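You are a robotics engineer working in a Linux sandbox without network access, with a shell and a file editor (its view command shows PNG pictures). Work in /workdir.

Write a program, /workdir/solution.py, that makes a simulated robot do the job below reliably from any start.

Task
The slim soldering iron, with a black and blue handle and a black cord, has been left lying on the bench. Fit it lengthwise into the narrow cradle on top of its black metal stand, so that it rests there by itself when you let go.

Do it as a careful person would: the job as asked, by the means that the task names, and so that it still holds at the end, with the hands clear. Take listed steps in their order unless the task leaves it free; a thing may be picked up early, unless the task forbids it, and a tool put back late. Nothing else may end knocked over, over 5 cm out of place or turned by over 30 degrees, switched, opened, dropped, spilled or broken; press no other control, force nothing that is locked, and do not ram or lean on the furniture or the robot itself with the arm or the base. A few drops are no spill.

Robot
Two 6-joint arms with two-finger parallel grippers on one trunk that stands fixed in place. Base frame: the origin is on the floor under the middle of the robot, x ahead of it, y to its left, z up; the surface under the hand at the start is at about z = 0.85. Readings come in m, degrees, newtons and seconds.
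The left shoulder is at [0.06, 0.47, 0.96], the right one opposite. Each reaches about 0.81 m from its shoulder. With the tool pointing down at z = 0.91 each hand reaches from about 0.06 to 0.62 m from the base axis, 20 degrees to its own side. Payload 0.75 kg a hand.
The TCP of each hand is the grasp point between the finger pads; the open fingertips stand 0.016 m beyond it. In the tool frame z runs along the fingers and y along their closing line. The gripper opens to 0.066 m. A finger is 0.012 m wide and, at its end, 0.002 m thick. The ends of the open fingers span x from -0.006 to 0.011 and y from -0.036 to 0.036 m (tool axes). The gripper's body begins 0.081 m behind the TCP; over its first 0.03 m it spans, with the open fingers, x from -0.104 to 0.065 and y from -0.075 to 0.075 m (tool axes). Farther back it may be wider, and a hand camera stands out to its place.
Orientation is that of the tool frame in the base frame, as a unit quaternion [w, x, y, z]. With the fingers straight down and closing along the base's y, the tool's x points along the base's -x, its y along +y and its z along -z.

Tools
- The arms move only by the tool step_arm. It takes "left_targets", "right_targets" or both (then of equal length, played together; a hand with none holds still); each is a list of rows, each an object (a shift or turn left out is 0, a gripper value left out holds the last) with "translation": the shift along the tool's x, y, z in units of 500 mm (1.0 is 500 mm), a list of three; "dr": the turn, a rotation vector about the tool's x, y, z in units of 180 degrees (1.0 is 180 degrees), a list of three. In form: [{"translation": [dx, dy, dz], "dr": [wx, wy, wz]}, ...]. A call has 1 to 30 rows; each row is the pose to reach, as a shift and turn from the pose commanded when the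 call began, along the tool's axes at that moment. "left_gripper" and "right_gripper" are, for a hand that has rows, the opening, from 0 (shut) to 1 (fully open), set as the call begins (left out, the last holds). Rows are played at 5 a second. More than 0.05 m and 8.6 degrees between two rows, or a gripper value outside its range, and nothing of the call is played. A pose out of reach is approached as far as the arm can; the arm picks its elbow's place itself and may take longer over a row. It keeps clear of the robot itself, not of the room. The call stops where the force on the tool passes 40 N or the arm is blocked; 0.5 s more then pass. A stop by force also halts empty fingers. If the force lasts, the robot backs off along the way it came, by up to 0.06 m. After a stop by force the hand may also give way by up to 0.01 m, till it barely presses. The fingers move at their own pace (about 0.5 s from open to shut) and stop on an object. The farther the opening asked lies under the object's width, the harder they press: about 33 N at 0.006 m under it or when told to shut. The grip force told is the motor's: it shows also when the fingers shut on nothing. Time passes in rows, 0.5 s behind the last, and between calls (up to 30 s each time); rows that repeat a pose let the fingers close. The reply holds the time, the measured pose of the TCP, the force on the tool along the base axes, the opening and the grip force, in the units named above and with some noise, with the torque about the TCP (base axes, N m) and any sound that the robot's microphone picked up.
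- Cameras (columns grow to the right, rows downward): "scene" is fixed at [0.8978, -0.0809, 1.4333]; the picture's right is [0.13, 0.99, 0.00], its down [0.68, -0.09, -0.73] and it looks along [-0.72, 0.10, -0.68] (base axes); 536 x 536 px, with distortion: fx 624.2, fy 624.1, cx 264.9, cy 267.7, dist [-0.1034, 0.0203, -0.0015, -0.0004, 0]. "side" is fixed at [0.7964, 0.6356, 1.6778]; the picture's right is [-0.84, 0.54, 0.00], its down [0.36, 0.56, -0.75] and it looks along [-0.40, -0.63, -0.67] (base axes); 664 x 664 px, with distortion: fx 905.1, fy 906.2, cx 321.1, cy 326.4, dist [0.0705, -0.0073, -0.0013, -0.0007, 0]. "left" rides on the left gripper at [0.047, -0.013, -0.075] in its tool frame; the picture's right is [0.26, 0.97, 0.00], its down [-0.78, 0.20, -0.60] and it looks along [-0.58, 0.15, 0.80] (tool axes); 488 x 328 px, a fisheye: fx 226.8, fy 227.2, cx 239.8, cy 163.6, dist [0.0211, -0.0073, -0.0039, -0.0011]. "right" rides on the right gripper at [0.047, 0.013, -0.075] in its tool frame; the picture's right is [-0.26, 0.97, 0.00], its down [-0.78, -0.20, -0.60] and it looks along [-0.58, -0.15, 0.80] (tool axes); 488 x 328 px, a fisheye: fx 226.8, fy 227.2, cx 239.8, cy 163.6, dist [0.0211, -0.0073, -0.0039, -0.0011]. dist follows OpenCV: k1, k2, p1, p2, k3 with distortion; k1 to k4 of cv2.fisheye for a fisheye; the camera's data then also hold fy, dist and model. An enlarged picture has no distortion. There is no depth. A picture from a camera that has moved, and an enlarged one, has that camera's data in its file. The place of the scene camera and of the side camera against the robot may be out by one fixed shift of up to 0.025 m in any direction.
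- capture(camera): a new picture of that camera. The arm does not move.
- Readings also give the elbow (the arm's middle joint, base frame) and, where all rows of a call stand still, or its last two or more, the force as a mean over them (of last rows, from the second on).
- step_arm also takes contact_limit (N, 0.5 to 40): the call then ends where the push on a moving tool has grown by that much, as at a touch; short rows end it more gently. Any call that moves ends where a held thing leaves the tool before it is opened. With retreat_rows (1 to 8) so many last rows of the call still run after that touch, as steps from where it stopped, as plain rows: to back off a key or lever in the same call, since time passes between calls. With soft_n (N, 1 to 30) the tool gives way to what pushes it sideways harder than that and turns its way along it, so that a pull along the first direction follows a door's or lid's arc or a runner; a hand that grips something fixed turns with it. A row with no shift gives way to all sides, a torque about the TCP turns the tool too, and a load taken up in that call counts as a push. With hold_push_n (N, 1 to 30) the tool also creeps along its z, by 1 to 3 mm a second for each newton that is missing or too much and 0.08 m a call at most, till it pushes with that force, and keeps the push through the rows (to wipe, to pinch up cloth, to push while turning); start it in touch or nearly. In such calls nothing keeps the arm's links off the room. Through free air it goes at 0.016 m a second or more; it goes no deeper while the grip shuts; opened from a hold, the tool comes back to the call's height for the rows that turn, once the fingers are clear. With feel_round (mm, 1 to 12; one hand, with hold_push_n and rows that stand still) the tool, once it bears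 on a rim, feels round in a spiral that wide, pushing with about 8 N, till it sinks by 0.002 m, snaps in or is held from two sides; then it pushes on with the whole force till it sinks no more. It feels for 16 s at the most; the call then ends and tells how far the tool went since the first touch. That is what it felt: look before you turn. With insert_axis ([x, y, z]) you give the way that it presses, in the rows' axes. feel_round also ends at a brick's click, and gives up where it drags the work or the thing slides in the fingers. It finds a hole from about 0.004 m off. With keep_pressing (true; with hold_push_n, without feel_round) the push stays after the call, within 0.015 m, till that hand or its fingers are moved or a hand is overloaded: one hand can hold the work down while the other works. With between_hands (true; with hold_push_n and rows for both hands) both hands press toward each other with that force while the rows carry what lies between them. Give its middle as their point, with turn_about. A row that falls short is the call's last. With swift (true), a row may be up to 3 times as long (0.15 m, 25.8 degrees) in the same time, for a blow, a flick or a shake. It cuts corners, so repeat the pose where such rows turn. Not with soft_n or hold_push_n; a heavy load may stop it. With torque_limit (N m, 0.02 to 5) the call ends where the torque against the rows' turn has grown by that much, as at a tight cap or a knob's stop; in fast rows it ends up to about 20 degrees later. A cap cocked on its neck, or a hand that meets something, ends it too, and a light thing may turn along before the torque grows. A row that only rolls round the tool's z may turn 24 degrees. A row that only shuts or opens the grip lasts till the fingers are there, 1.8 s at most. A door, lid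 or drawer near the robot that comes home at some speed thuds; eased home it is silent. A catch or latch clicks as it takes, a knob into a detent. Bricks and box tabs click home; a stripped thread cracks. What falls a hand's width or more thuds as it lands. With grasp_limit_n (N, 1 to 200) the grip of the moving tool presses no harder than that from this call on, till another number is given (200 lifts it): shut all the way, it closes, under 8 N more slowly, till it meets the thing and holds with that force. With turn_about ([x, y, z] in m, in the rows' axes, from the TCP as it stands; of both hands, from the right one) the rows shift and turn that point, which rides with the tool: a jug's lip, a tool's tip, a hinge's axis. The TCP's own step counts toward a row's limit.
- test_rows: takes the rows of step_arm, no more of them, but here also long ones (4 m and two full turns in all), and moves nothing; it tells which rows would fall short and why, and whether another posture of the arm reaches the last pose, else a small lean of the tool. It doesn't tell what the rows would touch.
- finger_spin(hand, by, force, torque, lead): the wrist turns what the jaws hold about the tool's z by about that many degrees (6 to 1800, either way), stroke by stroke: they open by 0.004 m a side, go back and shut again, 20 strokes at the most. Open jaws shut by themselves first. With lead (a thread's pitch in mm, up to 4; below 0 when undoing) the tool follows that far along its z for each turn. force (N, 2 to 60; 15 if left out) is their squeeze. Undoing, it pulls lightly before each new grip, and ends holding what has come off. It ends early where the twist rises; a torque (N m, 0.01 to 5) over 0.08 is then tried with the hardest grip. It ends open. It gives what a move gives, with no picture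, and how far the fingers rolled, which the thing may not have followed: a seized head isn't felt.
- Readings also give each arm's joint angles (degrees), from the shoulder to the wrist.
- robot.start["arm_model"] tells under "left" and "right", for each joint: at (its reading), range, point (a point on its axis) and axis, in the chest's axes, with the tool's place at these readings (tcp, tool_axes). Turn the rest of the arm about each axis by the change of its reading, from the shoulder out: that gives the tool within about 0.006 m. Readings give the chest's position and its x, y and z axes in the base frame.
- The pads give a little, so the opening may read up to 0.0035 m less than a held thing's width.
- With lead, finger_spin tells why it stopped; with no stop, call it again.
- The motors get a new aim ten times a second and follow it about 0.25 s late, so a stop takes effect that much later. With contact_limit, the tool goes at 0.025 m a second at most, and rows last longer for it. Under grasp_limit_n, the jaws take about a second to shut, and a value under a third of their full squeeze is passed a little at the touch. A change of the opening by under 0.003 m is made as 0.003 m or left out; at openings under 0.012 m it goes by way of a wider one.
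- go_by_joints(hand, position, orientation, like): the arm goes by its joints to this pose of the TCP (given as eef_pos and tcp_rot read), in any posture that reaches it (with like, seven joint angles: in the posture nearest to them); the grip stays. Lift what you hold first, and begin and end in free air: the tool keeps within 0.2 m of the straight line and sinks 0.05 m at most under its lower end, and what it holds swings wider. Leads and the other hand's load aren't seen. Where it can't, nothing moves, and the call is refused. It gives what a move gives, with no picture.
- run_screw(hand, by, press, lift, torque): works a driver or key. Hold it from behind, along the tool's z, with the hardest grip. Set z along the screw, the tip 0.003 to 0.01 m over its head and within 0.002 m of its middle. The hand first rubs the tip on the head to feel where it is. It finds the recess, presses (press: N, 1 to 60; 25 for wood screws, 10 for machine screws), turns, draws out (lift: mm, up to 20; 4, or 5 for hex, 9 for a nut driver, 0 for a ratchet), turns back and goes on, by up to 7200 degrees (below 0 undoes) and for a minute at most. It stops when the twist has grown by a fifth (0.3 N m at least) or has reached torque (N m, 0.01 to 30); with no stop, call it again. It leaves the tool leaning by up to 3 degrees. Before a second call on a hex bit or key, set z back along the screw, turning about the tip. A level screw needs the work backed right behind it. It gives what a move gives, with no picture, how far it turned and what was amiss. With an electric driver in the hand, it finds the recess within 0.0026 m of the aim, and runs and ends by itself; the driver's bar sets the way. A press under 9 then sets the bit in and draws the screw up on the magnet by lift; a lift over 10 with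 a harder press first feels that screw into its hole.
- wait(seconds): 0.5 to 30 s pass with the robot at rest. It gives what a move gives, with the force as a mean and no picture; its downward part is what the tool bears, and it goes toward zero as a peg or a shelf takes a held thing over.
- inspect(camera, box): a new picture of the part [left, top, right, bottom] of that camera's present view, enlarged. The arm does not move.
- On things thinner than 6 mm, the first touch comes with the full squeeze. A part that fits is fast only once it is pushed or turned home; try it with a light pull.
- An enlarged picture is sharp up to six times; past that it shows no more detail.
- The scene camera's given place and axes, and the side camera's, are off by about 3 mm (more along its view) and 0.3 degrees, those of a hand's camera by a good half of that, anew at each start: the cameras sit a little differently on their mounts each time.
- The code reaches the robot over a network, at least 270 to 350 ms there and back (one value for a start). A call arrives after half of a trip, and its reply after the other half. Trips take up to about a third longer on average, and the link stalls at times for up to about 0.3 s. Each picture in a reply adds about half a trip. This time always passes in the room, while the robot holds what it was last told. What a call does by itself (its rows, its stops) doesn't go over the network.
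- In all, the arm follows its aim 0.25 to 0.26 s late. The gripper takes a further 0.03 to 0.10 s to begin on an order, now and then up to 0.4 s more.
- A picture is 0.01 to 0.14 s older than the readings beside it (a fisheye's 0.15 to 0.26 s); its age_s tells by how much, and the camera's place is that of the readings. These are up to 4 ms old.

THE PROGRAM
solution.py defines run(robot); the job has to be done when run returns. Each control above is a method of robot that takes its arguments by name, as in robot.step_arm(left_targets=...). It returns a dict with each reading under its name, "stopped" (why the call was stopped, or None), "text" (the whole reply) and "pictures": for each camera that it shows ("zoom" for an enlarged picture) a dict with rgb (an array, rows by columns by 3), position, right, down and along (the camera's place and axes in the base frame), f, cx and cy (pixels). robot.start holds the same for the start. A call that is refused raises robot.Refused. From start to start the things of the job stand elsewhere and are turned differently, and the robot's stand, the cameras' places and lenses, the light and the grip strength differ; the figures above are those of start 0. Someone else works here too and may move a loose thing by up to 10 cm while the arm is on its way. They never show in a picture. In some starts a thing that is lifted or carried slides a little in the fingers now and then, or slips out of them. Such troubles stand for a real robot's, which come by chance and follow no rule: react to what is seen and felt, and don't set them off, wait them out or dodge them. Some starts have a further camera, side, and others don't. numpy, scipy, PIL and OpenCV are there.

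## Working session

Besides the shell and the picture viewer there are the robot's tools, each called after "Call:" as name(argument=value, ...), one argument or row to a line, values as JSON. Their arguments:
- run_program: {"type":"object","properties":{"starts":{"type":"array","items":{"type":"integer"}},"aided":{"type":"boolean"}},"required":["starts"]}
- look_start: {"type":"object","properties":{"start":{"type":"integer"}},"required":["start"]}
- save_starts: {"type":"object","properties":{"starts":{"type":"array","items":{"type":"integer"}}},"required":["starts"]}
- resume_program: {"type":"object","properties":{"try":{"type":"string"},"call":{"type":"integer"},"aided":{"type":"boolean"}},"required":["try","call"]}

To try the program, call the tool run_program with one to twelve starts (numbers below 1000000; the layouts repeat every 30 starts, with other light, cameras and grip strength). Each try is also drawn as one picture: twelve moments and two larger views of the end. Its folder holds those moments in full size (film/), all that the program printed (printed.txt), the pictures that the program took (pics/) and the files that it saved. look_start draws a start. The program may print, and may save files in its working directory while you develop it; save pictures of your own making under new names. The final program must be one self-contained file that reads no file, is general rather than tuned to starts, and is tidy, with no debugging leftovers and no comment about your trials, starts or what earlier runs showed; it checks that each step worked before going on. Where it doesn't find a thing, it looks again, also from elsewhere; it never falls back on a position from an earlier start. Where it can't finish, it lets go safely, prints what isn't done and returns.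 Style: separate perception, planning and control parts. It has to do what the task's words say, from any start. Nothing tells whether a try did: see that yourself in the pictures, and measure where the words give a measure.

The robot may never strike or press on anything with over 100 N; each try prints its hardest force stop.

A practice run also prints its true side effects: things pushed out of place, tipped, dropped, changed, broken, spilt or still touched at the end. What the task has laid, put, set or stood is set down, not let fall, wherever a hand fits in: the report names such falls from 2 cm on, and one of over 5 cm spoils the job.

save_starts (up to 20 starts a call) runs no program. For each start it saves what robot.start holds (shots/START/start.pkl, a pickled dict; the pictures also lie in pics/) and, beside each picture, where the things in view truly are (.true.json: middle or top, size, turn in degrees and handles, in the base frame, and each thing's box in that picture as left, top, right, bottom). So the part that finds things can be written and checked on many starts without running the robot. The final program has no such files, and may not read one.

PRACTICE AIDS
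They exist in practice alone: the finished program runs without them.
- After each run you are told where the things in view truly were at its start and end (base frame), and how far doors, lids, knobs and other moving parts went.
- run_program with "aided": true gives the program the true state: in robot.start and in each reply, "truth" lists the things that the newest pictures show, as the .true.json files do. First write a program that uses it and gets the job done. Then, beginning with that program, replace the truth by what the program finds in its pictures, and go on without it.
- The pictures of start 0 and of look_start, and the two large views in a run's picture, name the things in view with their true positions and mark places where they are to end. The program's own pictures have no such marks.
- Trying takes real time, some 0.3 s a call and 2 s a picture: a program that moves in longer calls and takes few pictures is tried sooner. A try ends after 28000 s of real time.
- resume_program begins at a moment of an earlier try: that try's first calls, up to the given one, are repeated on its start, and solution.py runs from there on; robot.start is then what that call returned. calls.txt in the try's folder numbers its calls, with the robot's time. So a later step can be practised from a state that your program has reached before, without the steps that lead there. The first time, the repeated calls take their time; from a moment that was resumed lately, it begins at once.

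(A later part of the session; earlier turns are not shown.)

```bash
                return "the iron or its stand is out of reach"
            arm = self.arms[move.hand]
            if self.pick(arm, move):
                self.deliver(arm, move)
            self.park(arm)
            if not self.update():
                return "the iron or its stand was lost from sight"
            if is_seated(self.iron, self.stand, 3 * MM):
                return None
        return "the iron does not rest in the cradle"

    def locate(self, name):
        return self.eyes.find_from_fixed_cameras(name)

    def update(self):
        fit = self.eyes.look(["stand", "iron"])
        return all(fit.cameras_showing(name) or self.locate(name) for name in ("stand", "iron"))

    def travel(self, arm, end, opening=None):
        path = plan_path(arm, end, self.eyes.things.get("stand"))
        return arm.follow(path[:-2:2] + path[-2:], opening=opening)

    def park(self, arm):
        """Take the hand back beside its shoulder, out of the other hand's and the cameras' way."""
        shoulder = arm.kinematics.shoulder
        place = [shoulder[0] + 0.22, shoulder[1] * 0.72, BENCH_Z + 0.2]
        self.travel(arm, pose(turn(UP * arm.kinematics.bearing(place)) @ np.diag([-1.0, 1.0, -1.0]), place))

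    def pick(self, arm, move):
        """Close in on the iron by sight, pinch it and lift it; True if it is then in the hand."""
        tool = move.tool(self.iron)
        self.travel(arm, shifted(tool, -0.075 * tool[:3, 2]), Arm.FULL_OPENING)
        for back in (0.04, 0.018):
            if arm.hand not in self.eyes.look(["iron"], arm).cameras_showing("iron"):
                return False
            tool = move.tool(self.iron)
            arm.settle(shifted(tool, -back * tool[:3, 2]))
        arm.set_opening(self.APPROACH_OPENING)
        if not self.eyes.look(["iron"], arm).cameras_showing("iron"):
            return False
        tool = move.tool(self.iron)
        arm.settle(shifted(tool, UP * 10 * MM), 2)
        arm.nudge(step_between(arm.frame, shifted(tool, -UP * 4 * MM)), 0.005)
        arm.set_opening(0.0)
        if not arm.grips_iron():
            self.let_go(arm)
            return False
        arm.held = np.linalg.inv(tool) @ self.iron
        arm.shift(UP * 45 * MM)
        return True

    def deliver(self, arm, move):
        self.eyes.look(["iron"], arm)
        if move.goal is None:
            self.seat(arm)
        else:
            self.set_down(arm, move.goal)

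    def set_down(self, arm, goal):
        tool = plan_release(arm, goal, self.stand, False)
        self.travel(arm, shifted(tool, UP * 32 * MM))
        self.eyes.look(["iron"], arm)
        tool = plan_release(arm, goal, self.stand, False)
        arm.settle(shifted(tool, UP * 12 * MM), 2)
        arm.nudge(step_between(arm.frame, shifted(tool, -UP * 2 * MM)), 0.005)
        self.eyes.things["iron"] = goal
        self.let_go(arm)

    def seat(self, arm):
        tool = plan_release(arm, cradle_frame(self.stand), self.stand, True)
        self.travel(arm, shifted(tool, UP * 48 * MM))
        for height in (30, 20, 12):
            self.eyes.look(["stand", "iron"], arm)
            arm.settle(self.seat_tool(arm, height * MM))
        self.eyes.look(["stand", "iron"], arm)
        arm.nudge(step_between(arm.frame, self.seat_tool(arm, -3 * MM)), 0.004)
        self.eyes.look(["stand", "iron"], arm)
        self.let_go(arm)

    def seat_tool(self, arm, height):
        """The tool frame, with its present roll, that puts the held iron that high over its seat."""
        return cradle_frame(self.stand, height) @ np.linalg.inv(axis_frame(arm.frame @ arm.held)) @ arm.frame

    def let_go(self, arm):
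        arm.set_opening(self.APPROACH_OPENING)
        arm.held = None
        raised = shifted(arm.command, UP * 28 * MM)
        arm.play([raised, shifted(raised, -0.05 * raised[:3, 2])], 0.01)


def run(robot):
    problem = Job(robot).do()
    print("The iron rests in its cradle." if problem is None else f"Not done: {problem}.")
E
cat > z_dev.py <<'E'


# ---- development wrapper ----
import pickle, time, traceback
np.set_printoptions(precision=1, suppress=True, linewidth=220)
_log = open('log.txt', 'w'); _truth = {}; _n = [0]; _job = []
def P(*a): print(*a, file=_log, flush=True)
def true_frames(things):
    T={t['name']:t for t in things};o={}
    if 'iron cradle' in T:
        c=T['iron cradle'];o['stand']=flat_pose(c['top'][0],c['top'][1],c['top'][2]-.036,c['yaw']*DEG)
    if 'soldering iron' in T:
        i=T['soldering iron'];R=turn(UP*i['yaw']*DEG)@turn([0,i['tilt']*DEG,0]);o['iron']=pose(R,np.array(i['centre'])-R[:,0]*.016)
    return o
def brief(f): return f'{f[:3,3]*1e3} y{heading(f)/DEG:.1f} t{np.arcsin(f[2,0])/DEG:.1f}'
class Spy:
    def __init__(s, r): s.r=r; s.start=r.start; s.Refused=r.Refused; s.n=0; s.t=0
    def __getattr__(s, k):
        def call(**a):
            o=getattr(s.r,k)(**a); s.n+=1; s.t=o.get('time_s',s.t)
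            if 'truth' in o: _truth.update(true_frames(o['truth']))
            if o.get('stopped') or 'sound' in o['text'] or 'short' in o['text']:
                P('  !! call',s.n,k,o.get('stopped'),[l[:200] for l in o['text'].split('\n') if 'sound' in l or 'short' in l])
            return o
        return call
_fit=Eyes.fit
def fit_(self, searches, things):
    f=_fit(self, searches, things); _n[0]+=1
    pickle.dump(([(v.camera,v.picture,v.mount,n,r,s) for v,n,r,s in searches],{k:(p.expected,p.deviation,p.parent) for k,p in f.priors.items()},{h:a.opening for h,a in self.arms.items()},f.frames,dict(_truth)),open(f'fit{_n[0]:03d}.pkl','wb'))
    P(f' fit{_n[0]} c{self.robot.n} t{self.robot.t:.0f}',' '.join(f"{v.camera[:2]}.{n[:2]}{'=' if (v,n) in f.pairs else 'x'}{f.support.get((v,n),0):.2f}/{f.detail.get((v,n),0):.2f}" for v,n,_,_ in searches))
    return f
Eyes.fit=fit_
_look=Eyes.look
def look_(self, names, arm=None):
    f=_look(self,names,arm); o='     iron '+brief(self.things['iron'])
    if arm is not None:
        o+=f' err {arm.error[:3]*1e3}{arm.error[3:]/DEG} w {arm.opening*1e3:.1f}'
        h=np.linalg.inv(arm.frame)@self.things['iron']; k=-h[0,3]/h[0,0]; q=h[:3,3]+k*h[:3,0]
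        o+=f' station {k*1e3:.1f} y {q[1]*1e3:.1f} depth {16-q[2]*1e3:.1f} pitch {np.arcsin(-h[2,0])/DEG:.1f} skew {np.arcsin(h[1,0])/DEG:.1f}'
    if 'stand' in names:
        a,fk=seat_errors(self.things['iron'],self.things['stand']); o+=f'\n     seat {a*1e3:.1f} y{fk[:,0]*1e3} z{fk[:,1]*1e3} sd{f.doubt("iron","stand",self.things["iron"][:3,3])*1e3} stand {brief(self.things["stand"])}'
        if len(_truth)==2: a,fk=seat_errors(_truth['iron'],_truth['stand']); o+=f' TRUE {a*1e3:.1f} y{fk[:,0]*1e3} z{fk[:,1]*1e3}'
    elif 'iron' in _truth: o+=' TRUE '+brief(_truth['iron'])
    P(o); return f
Eyes.look=look_
_plan=plan_move
def plan_move(*a,**k):
    t=time.process_time(); m=_plan(*a,**k)
    P('PLAN',m and (m.hand,f'cost {m.cost:.1f} facing {m.facing} pitch {m.pitch/DEG:.0f} roll {m.roll/DEG:.0f} station {m.station*1e3:.1f}',m.goal is not None and brief(m.goal)),f'{time.process_time()-t:.1f}s'); return m
def trace(cls,name):
    g=getattr(cls,name)
    def w(self,*a,**k):
        P(f'> {name} c{self.robot.n}'); r=g(self,*a,**k)
        if r is not None: P(f'< {name} {r if not isinstance(r,np.ndarray) else ""}')
        return r
    setattr(cls,name,w)
for _k in ('pick','seat','set_down','let_go','locate','search_with_hands','put_back','shove'):
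    if hasattr(Job,_k): trace(Job,_k)
_nudge=Arm.nudge
def nudge_(self,step,*a,**k):
    b=self.frame; r=_nudge(self,step,*a,**k); d=step_between(b,self.frame)
    P(f'       nudge {step[:3]*1e3}{step[3:]/DEG} went {d[:3]*1e3}{d[3:]/DEG} F{self.state[self.hand+"_ft_force"]} elbow {self.state[self.hand+"_joint angles"][3]}'); return r
Arm.nudge=nudge_
_run=run
def run(robot):
    try: _run(Spy(robot))
    except Exception: P(traceback.format_exc()); raise
E
cd ..; cat > build.sh <<'E'
#!/bin/bash
cd /workdir
if [ "$1" = final ]; then cat src/[a-e]_*.py > solution.py; else cat src/[a-e]_*.py src/z_dev.py > solution.py; fi
E
chmod +x build.sh; ./build.sh
cat > t_plan.py <<'E'
from lib import *
import time,sys
class R: pass
for s in ([int(a) for a in sys.argv[1:]] or range(30)):
    r=R();r.start=pickle.load(open(f'shots/{s}/start.pkl','rb'));j=Job(r);T=shot_truth(s)
    if s==0:
        for h,a in j.arms.items(): print(h,np.array(a.kinematics.posture(a.reading))/DEG,r.start[h+'_joint angles'])
        print(grasp_frames(1,20*DEG,10*DEG,0,0))
    iron=T['iron'];o=f'{s:2d} y{heading(iron)/DEG:5.0f}';t=time.time()
    for k in range(3):
        m=plan_move(j.arms,iron,T['stand'],j.eyes.bare_bench(),{})
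        if m is None: o+=' NONE';break
        o+=f' | {m.hand[0]} c{m.cost:.1f} f{m.facing:2d} p{m.pitch/DEG:3.0f} r{m.roll/DEG:3.0f}'
        if m.goal is None: break
        iron=m.goal;o+=f' -> {iron[:2,3]-T["stand"][:2,3]} {heading(iron)/DEG:.0f}'
    print(o,round(time.time()-t,1),flush=True)
E
python3 t_plan.py
```

```text
right [61.87 59.61] [59.7, 9.0, 0.0, 73.1, -0.1, 98.5, 59.6]
left [ 59.55 -51.74] [51.7, 16.1, 0.0, 70.6, 0.0, 94.0, 51.7]
[[ 0.94  0.   -0.34  0.01]
 [ 0.06 -0.98  0.16 -0.  ]
 [-0.34 -0.17 -0.93  0.01]
 [ 0.    0.    0.    1.  ]]
 0 y  -34 | l c0.7 f 1 p-16 r  6 -> [-0.08  0.09] -135 | r c0.3 f 1 p 12 r  0 56.6
 1 y  -51 | l c2.8 f 1 p-36 r  3 33.6
 2 y -102 | r c1.7 f 1 p 32 r  3 -> [ 0.05 -0.21] -90 | r c0.2 f 1 p  8 r  0 52.2
 3 y  142 | l c0.6 f 1 p 24 r  0 -> [-0.1   0.12] -158 | r c0.1 f 1 p  4 r -3 43.4
 4 y -174 | l c1.3 f 1 p 32 r  9 -> [-0.1   0.09] -158 | r c0.3 f 1 p  8 r -3 39.4
 5 y -122 | l c1.7 f 1 p  0 r 15 -> [-0.1   0.09] -158 | r c0.3 f 1 p  8 r -3 34.3
 6 y  136 | l c1.2 f-1 p 36 r  6 -> [-0.1   0.09] -158 | r c0.3 f 1 p  8 r -3 26.2
 7 y -135 | r c1.0 f 1 p 24 r  0 0.1
 8 y -145 | r c1.5 f 1 p 28 r -3 0.1
 9 y   50 | r c1.5 f-1 p-40 r -6 -> [ 0.05 -0.21] 68 | r c1.3 f-1 p  4 r  0 19.8
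10 y -170 | l c0.6 f 1 p 24 r  3 -> [-0.1   0.12] -158 | r c0.1 f 1 p  4 r -3 38.4
11 y  172 | l c2.7 f 1 p 36 r 12 -> [-0.1   0.12] -158 | r c0.4 f 1 p 12 r -3 17.5
12 y   78 | l c0.8 f-1 p 12 r -9 -> [-0.1   0.06] -158 | r c0.6 f 1 p 16 r  0 31.2
13 y  -43 | l c0.6 f-1 p-16 r  0 -> [-0.05  0.12] -112 | r c0.8 f 1 p 36 r  3 -> [ 0.05 -0.15] -135 | r c0.6 f 1 p 12 r  0 52.6
14 y   71 | l c2.7 f-1 p 16 r-21 -> [-0.1   0.06] -158 | r c0.6 f 1 p 16 r  0 31.4
15 y  -84 | l c1.4 f 1 p-32 r  9 -> [-0.08  0.09] -135 | r c0.3 f 1 p 12 r  0 26.8
16 y -159 | r c0.3 f 1 p 12 r -3 0.1
17 y   60 | r c2.1 f 1 p-28 r -9 -> [ 0.05 -0.21] 68 | r c1.3 f-1 p  4 r  0 16.6
18 y  -77 | l c2.2 f 1 p-36 r 12 -> [-0.08  0.09] -135 | r c0.3 f 1 p 12 r  0 31.8
19 y  164 | l c1.8 f 1 p 36 r  6 -> [-0.1   0.12] -158 | r c0.4 f 1 p 12 r -3 18.2
Still running in the background as job /tmp/bash_jobs.1000/fd3dc74b263c (pid 1515).
```

```bash
kill -- -$(cat /tmp/bash_jobs.1000/fd3dc74b263c/pid) 2>/dev/null; cd /workdir; ls; wc -l src/*.py; cat build.sh; cat src/a_head.py
```

```text
build.sh
colors.py
common.py
fitdims.py
fitiron.py
lib.py
montage.py
offs.pkl
pics
runs
shots
solution.py
src
start0
straight.pkl
t_detect.py
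t_finger.py
t_fit.py
t_plan.py
t_reach.py
tools_list.py
tri.py
view
  216 src/a_head.py
  538 src/b_perception.py
  220 src/c_planning.py
  232 src/d_control.py
   67 src/z_dev.py
 1273 total
#!/bin/bash
cd /workdir
if [ "$1" = final ]; then cat src/[a-e]_*.py > solution.py; else cat src/[a-e]_*.py src/z_dev.py > solution.py; fi
"""Lay the soldering iron in the cradle of its stand.

Perception fits 3-D outlines of the iron and the stand to all cameras at once, which also
tells how far each camera and each hand truly is from its reading.  Planning picks the hand
and its lean.  Control picks the iron up, guides it into the forks by sight and checks the result.
Lengths are in metres and angles in radians unless a name says otherwise.
"""
import itertools

import cv2
import numpy as np
from scipy.spatial import ConvexHull
from scipy.spatial.transform import Rotation

MM = 0.001
DEG = np.pi / 180
UP = np.array([0.0, 0.0, 1.0])
BENCH_Z = 0.85
HANDS = ("right", "left")
FIXED_CAMERAS = ("scene", "side")


# ======================================================================================
# Geometry and the shapes of the things
# ======================================================================================

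def unit(v):
    return v / np.maximum(np.linalg.norm(v, axis=-1, keepdims=True), 1e-12)


def turn(vector):
    return Rotation.from_rotvec(vector).as_matrix()


def turn_of(matrix):
    return Rotation.from_matrix(matrix).as_rotvec()


def pose(rotation, position):
    result = np.eye(4)
    result[:3, :3], result[:3, 3] = rotation, position
    return result


def flat_pose(x, y, z, yaw):
    return pose(turn(UP * yaw), [x, y, z])


def apply(frame, points):
    return np.asarray(points, float) @ frame[:3, :3].T + frame[:3, 3]


def nudged(frame, step):
    """The frame shifted by step[:3] and turned about its own origin by step[3:] (base axes)."""
    return pose(turn(step[3:]) @ frame[:3, :3], frame[:3, 3] + step[:3])


def step_between(start, end):
    return np.r_[end[:3, 3] - start[:3, 3], turn_of(end[:3, :3] @ start[:3, :3].T)]


def shifted(frame, shift):
    return pose(frame[:3, :3], frame[:3, 3] + shift)


def heading(frame):
    return np.arctan2(frame[1, 0], frame[0, 0])


def wrap(angle):
    return (angle + np.pi) % (2 * np.pi) - np.pi


BENCH, DARK, BLUE, STEEL, ROBOT = range(5)


class Solid:
    """A convex piece of one material, given by its corners in millimetres."""

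    def __init__(self, corners, material):
        self.corners = np.array(corners, float) * MM
        self.planes = np.unique(ConvexHull(self.corners).equations.round(7), axis=0)
        self.material = material

    def hit(self, eye, rays):
        """Distance along each ray to the solid (inf for a miss) and the normal there."""
        rate = rays @ self.planes[:, :3].T
        reach = -(self.planes[:, :3] @ eye + self.planes[:, 3]) / np.where(rate == 0, 1e-12, rate)
        entries = np.where(rate < 0, reach, -np.inf)
        enter, leave = entries.max(1), np.where(rate < 0, np.inf, reach).min(1)
        return np.where((enter < leave) & (enter > 0), enter, np.inf), self.planes[entries.argmax(1), :3]

    def clearance(self, points):
        return (points @ self.planes[:, :3].T + self.planes[:, 3]).max(-1)


def box(xs, ys, zs):
    return list(itertools.product(xs, ys, zs))


def along_lines(lines, spacing):
    """Evenly spaced points and their tangents on polylines given in millimetres."""
    points, tangents = [], []
    for line in lines:
        line = np.array(line, float)
        for a, b in zip(line[:-1], line[1:]):
            count = max(1, int(np.linalg.norm(b - a) / spacing))
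            points.append(a + np.outer((np.arange(count) + 0.5) / count, b - a))
            tangents.append(np.tile(unit(b - a), (count, 1)))
    return np.vstack(points) * MM, np.vstack(tangents)


class Stand:
    """Origin on the bench midway between the two forks, x toward the steel tip guard."""
    FORK_X = 22 * MM
    FORK_TOP = 52.6 * MM
    AXIS_HEIGHT = 43.3 * MM         # of an iron that lies in both notches
    MIDDLE = np.array([30, 0, 20]) * MM
    RADIUS = 0.085

    def __init__(self):
        foot, shoulder, top = self._rim(0, 0.8), self._rim(0, 10.3), self._rim(1.5, 11.8)
        self.solids = [Solid(foot + shoulder + top, DARK)]
        lines = [foot + foot[:1], shoulder + shoulder[:1], top + top[:1]]
        for x, notch, floor in ((22, 7.0, 37.8), (-22, 8.8, 36.0)):
            xs = (x - 2.9, x + 2.9)
            self.solids.append(Solid(box(xs, (-15.7, 15.7), (11.8, floor)), DARK))
            self.solids += [Solid(box(xs, (s * notch, s * 15.7), (floor - 1, 52.6)), DARK) for s in (-1, 1)]
            face = [(-15.7, 11.8), (-15.7, 52.6), (-notch, 52.6), (-notch, floor),
                    (notch, floor), (notch, 52.6), (15.7, 52.6), (15.7, 11.8)]
            lines += [[(side, y, z) for y, z in face + face[:1]] for side in xs]
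            lines += [[(side, y, z) for side in xs] for y, z in face]
        guard_x, guard_z = (48.3, 101.9), (34.7, 51.0)
        self.solids += [Solid(corners, STEEL) for corners in (
            box(guard_x, (-12.5, 12.5), (34.7, 35.7)), box((100.9, 101.9), (-12.5, 12.5), guard_z),
            box(guard_x, (-12.5, -11.5), guard_z), box(guard_x, (11.5, 12.5), guard_z),
            box((36.3, 68.5), (-18, 18), (11.8, 13.2)), box((56, 65), (-5, 5), (13.2, 34.7)))]
        plan = [(48.3, -12.5), (101.9, -12.5), (101.9, 12.5), (48.3, 12.5)]
        lines += [[(x, y, 51.0) for x, y in plan], [(x, y, 34.7) for x, y in plan + plan[:1]]]
        lines += [[(x, y, z) for z in guard_z] for x, y in plan]
        lines.append([(68.5, -18, 13.2), (36.3, -18, 13.2), (36.3, 18, 13.2), (68.5, 18, 13.2)])
        self.points, self.tangents = along_lines(lines, 1.8)

    @staticmethod
    def _rim(inset, z):
        centres = ((60, 26.6), (-32.2, 26.6), (-32.2, -26.6), (60, -26.6))
        return [(x + (8.9 - inset) * np.cos(a), y + (8.9 - inset) * np.sin(a), z)
                for quarter, (x, y) in enumerate(centres) for a in (90 * quarter + np.arange(0, 91, 30)) * DEG]

    def edges(self, eye):
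        return self.points, self.tangents


class Iron:
    """A body of revolution: origin on the axis where the cradle's middle belongs, x toward the tip."""
    TAIL, TIP = -65 * MM, 97 * MM
    LYING_HEIGHT = 8.5 * MM
    MIDDLE = np.array([16, 0, 0]) * MM
    RADIUS = 0.09
    PIECES = ((DARK, ((-65, 3.5), (-51, 4.9))),
              (DARK, ((-51, 4.9), (-47, 7.2), (-41, 7.4), (-8.5, 7.1))),
              (BLUE, ((-8.5, 7.1), (2, 5.8))),
              (BLUE, ((2, 5.8), (29.3, 5.6))),
              (DARK, ((29.3, 5.6), (32, 8.5), (34.3, 8.5), (35, 7))),
              (DARK, ((35, 4.8), (43.3, 4.8))),
              (STEEL, ((43.3, 3.1), (77.5, 3.1), (79, 2))),
              (STEEL, ((79, 1.9), (86, 1.9), (97, 0.5))))
    RINGS = ((-8.5, 7.1), (29.3, 5.6), (32, 8.5), (34.3, 8.5), (43.3, 4.8), (43.3, 3.1), (79, 2))

    def __init__(self):
        around = np.arange(20) * 18 * DEG
        self.solids = [Solid([(x, r * np.cos(a), r * np.sin(a)) for x, r in profile for a in around], material)
                       for material, profile in self.PIECES]
        self.profile, self.slopes = along_lines([profile for _, profile in self.PIECES], 1.2)
        rings = []
        for x, r in self.RINGS:
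            rings.append([(x, r * np.cos(a), r * np.sin(a)) for a in np.linspace(0, 2 * np.pi, int(4 * r) + 2)])
        self.ring_points, self.ring_tangents = along_lines(rings, 2.0)

    def edges(self, eye):
        """The rings, and the two lines where sight from the eye grazes the body."""
        x, r = self.profile.T
        graze = (r + self.slopes[:, 1] / self.slopes[:, 0] * (eye[0] - x)) / np.hypot(eye[1], eye[2])
        seen = np.abs(graze) < 0.95
        points, tangents = [self.ring_points], [self.ring_tangents]
        for side in (-1, 1):
            angle = np.arctan2(eye[2], eye[1]) + side * np.arccos(graze[seen])
            outward = np.c_[np.cos(angle), np.sin(angle)]
            points.append(np.c_[x[seen], r[seen, None] * outward])
            tangents.append(np.c_[self.slopes[seen, 0], self.slopes[seen, 1:] * outward])
        return np.vstack(points), np.vstack(tangents)


FINGERTIP = 16 * MM                 # beyond the TCP
HAND_BOXES = (((-22, 22), (-75, 75), (-81, -115)), ((-104, -22), (-24, 24), (-100, -145)),
              ((38, 65), (-24, 24), (-77, -105)), ((-40, 40), (-40, 40), (-115, -230)))


def gripper_solids(opening):
    """A rough hull of the hand in its tool frame; the four pieces of the fingers come first."""
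    half = opening / MM / 2
    pieces = (box((-6.5, 7), (0, 2.5), (16.5,)) + box((-22, 22), (3, 22), (-46,)) + box((-15, 15), (3, 22), (-81,)),
              box((-22, 23), (9, 31), (-41, -62)) + box((-18, 18), (9, 31), (-81,)))
    solids = [Solid([(x, side * (half + y), z) for x, y, z in piece], ROBOT) for piece in pieces for side in (-1, 1)]
    return solids + [Solid(box(*sides), ROBOT) for sides in HAND_BOXES]


SHAPES = {"stand": Stand(), "iron": Iron()}
IRON_AXIS = np.outer(np.linspace(Iron.TAIL, Iron.TIP, 15), [1, 0, 0])


def gap_to_stand(points, stand):
    """Distance from points to the two blocks that enclose the stand: its base, and its forks and guard."""
    local = (points - stand[:3, 3]) @ stand[:3, :3]
    blocks = np.array([[[-41, -36, 0], [69, 36, 12]], [[-25, -16, 0], [102, 16, 53]]]) * MM
    return np.minimum(*(np.linalg.norm(local - np.clip(local, low, high), axis=-1) for low, high in blocks))
```

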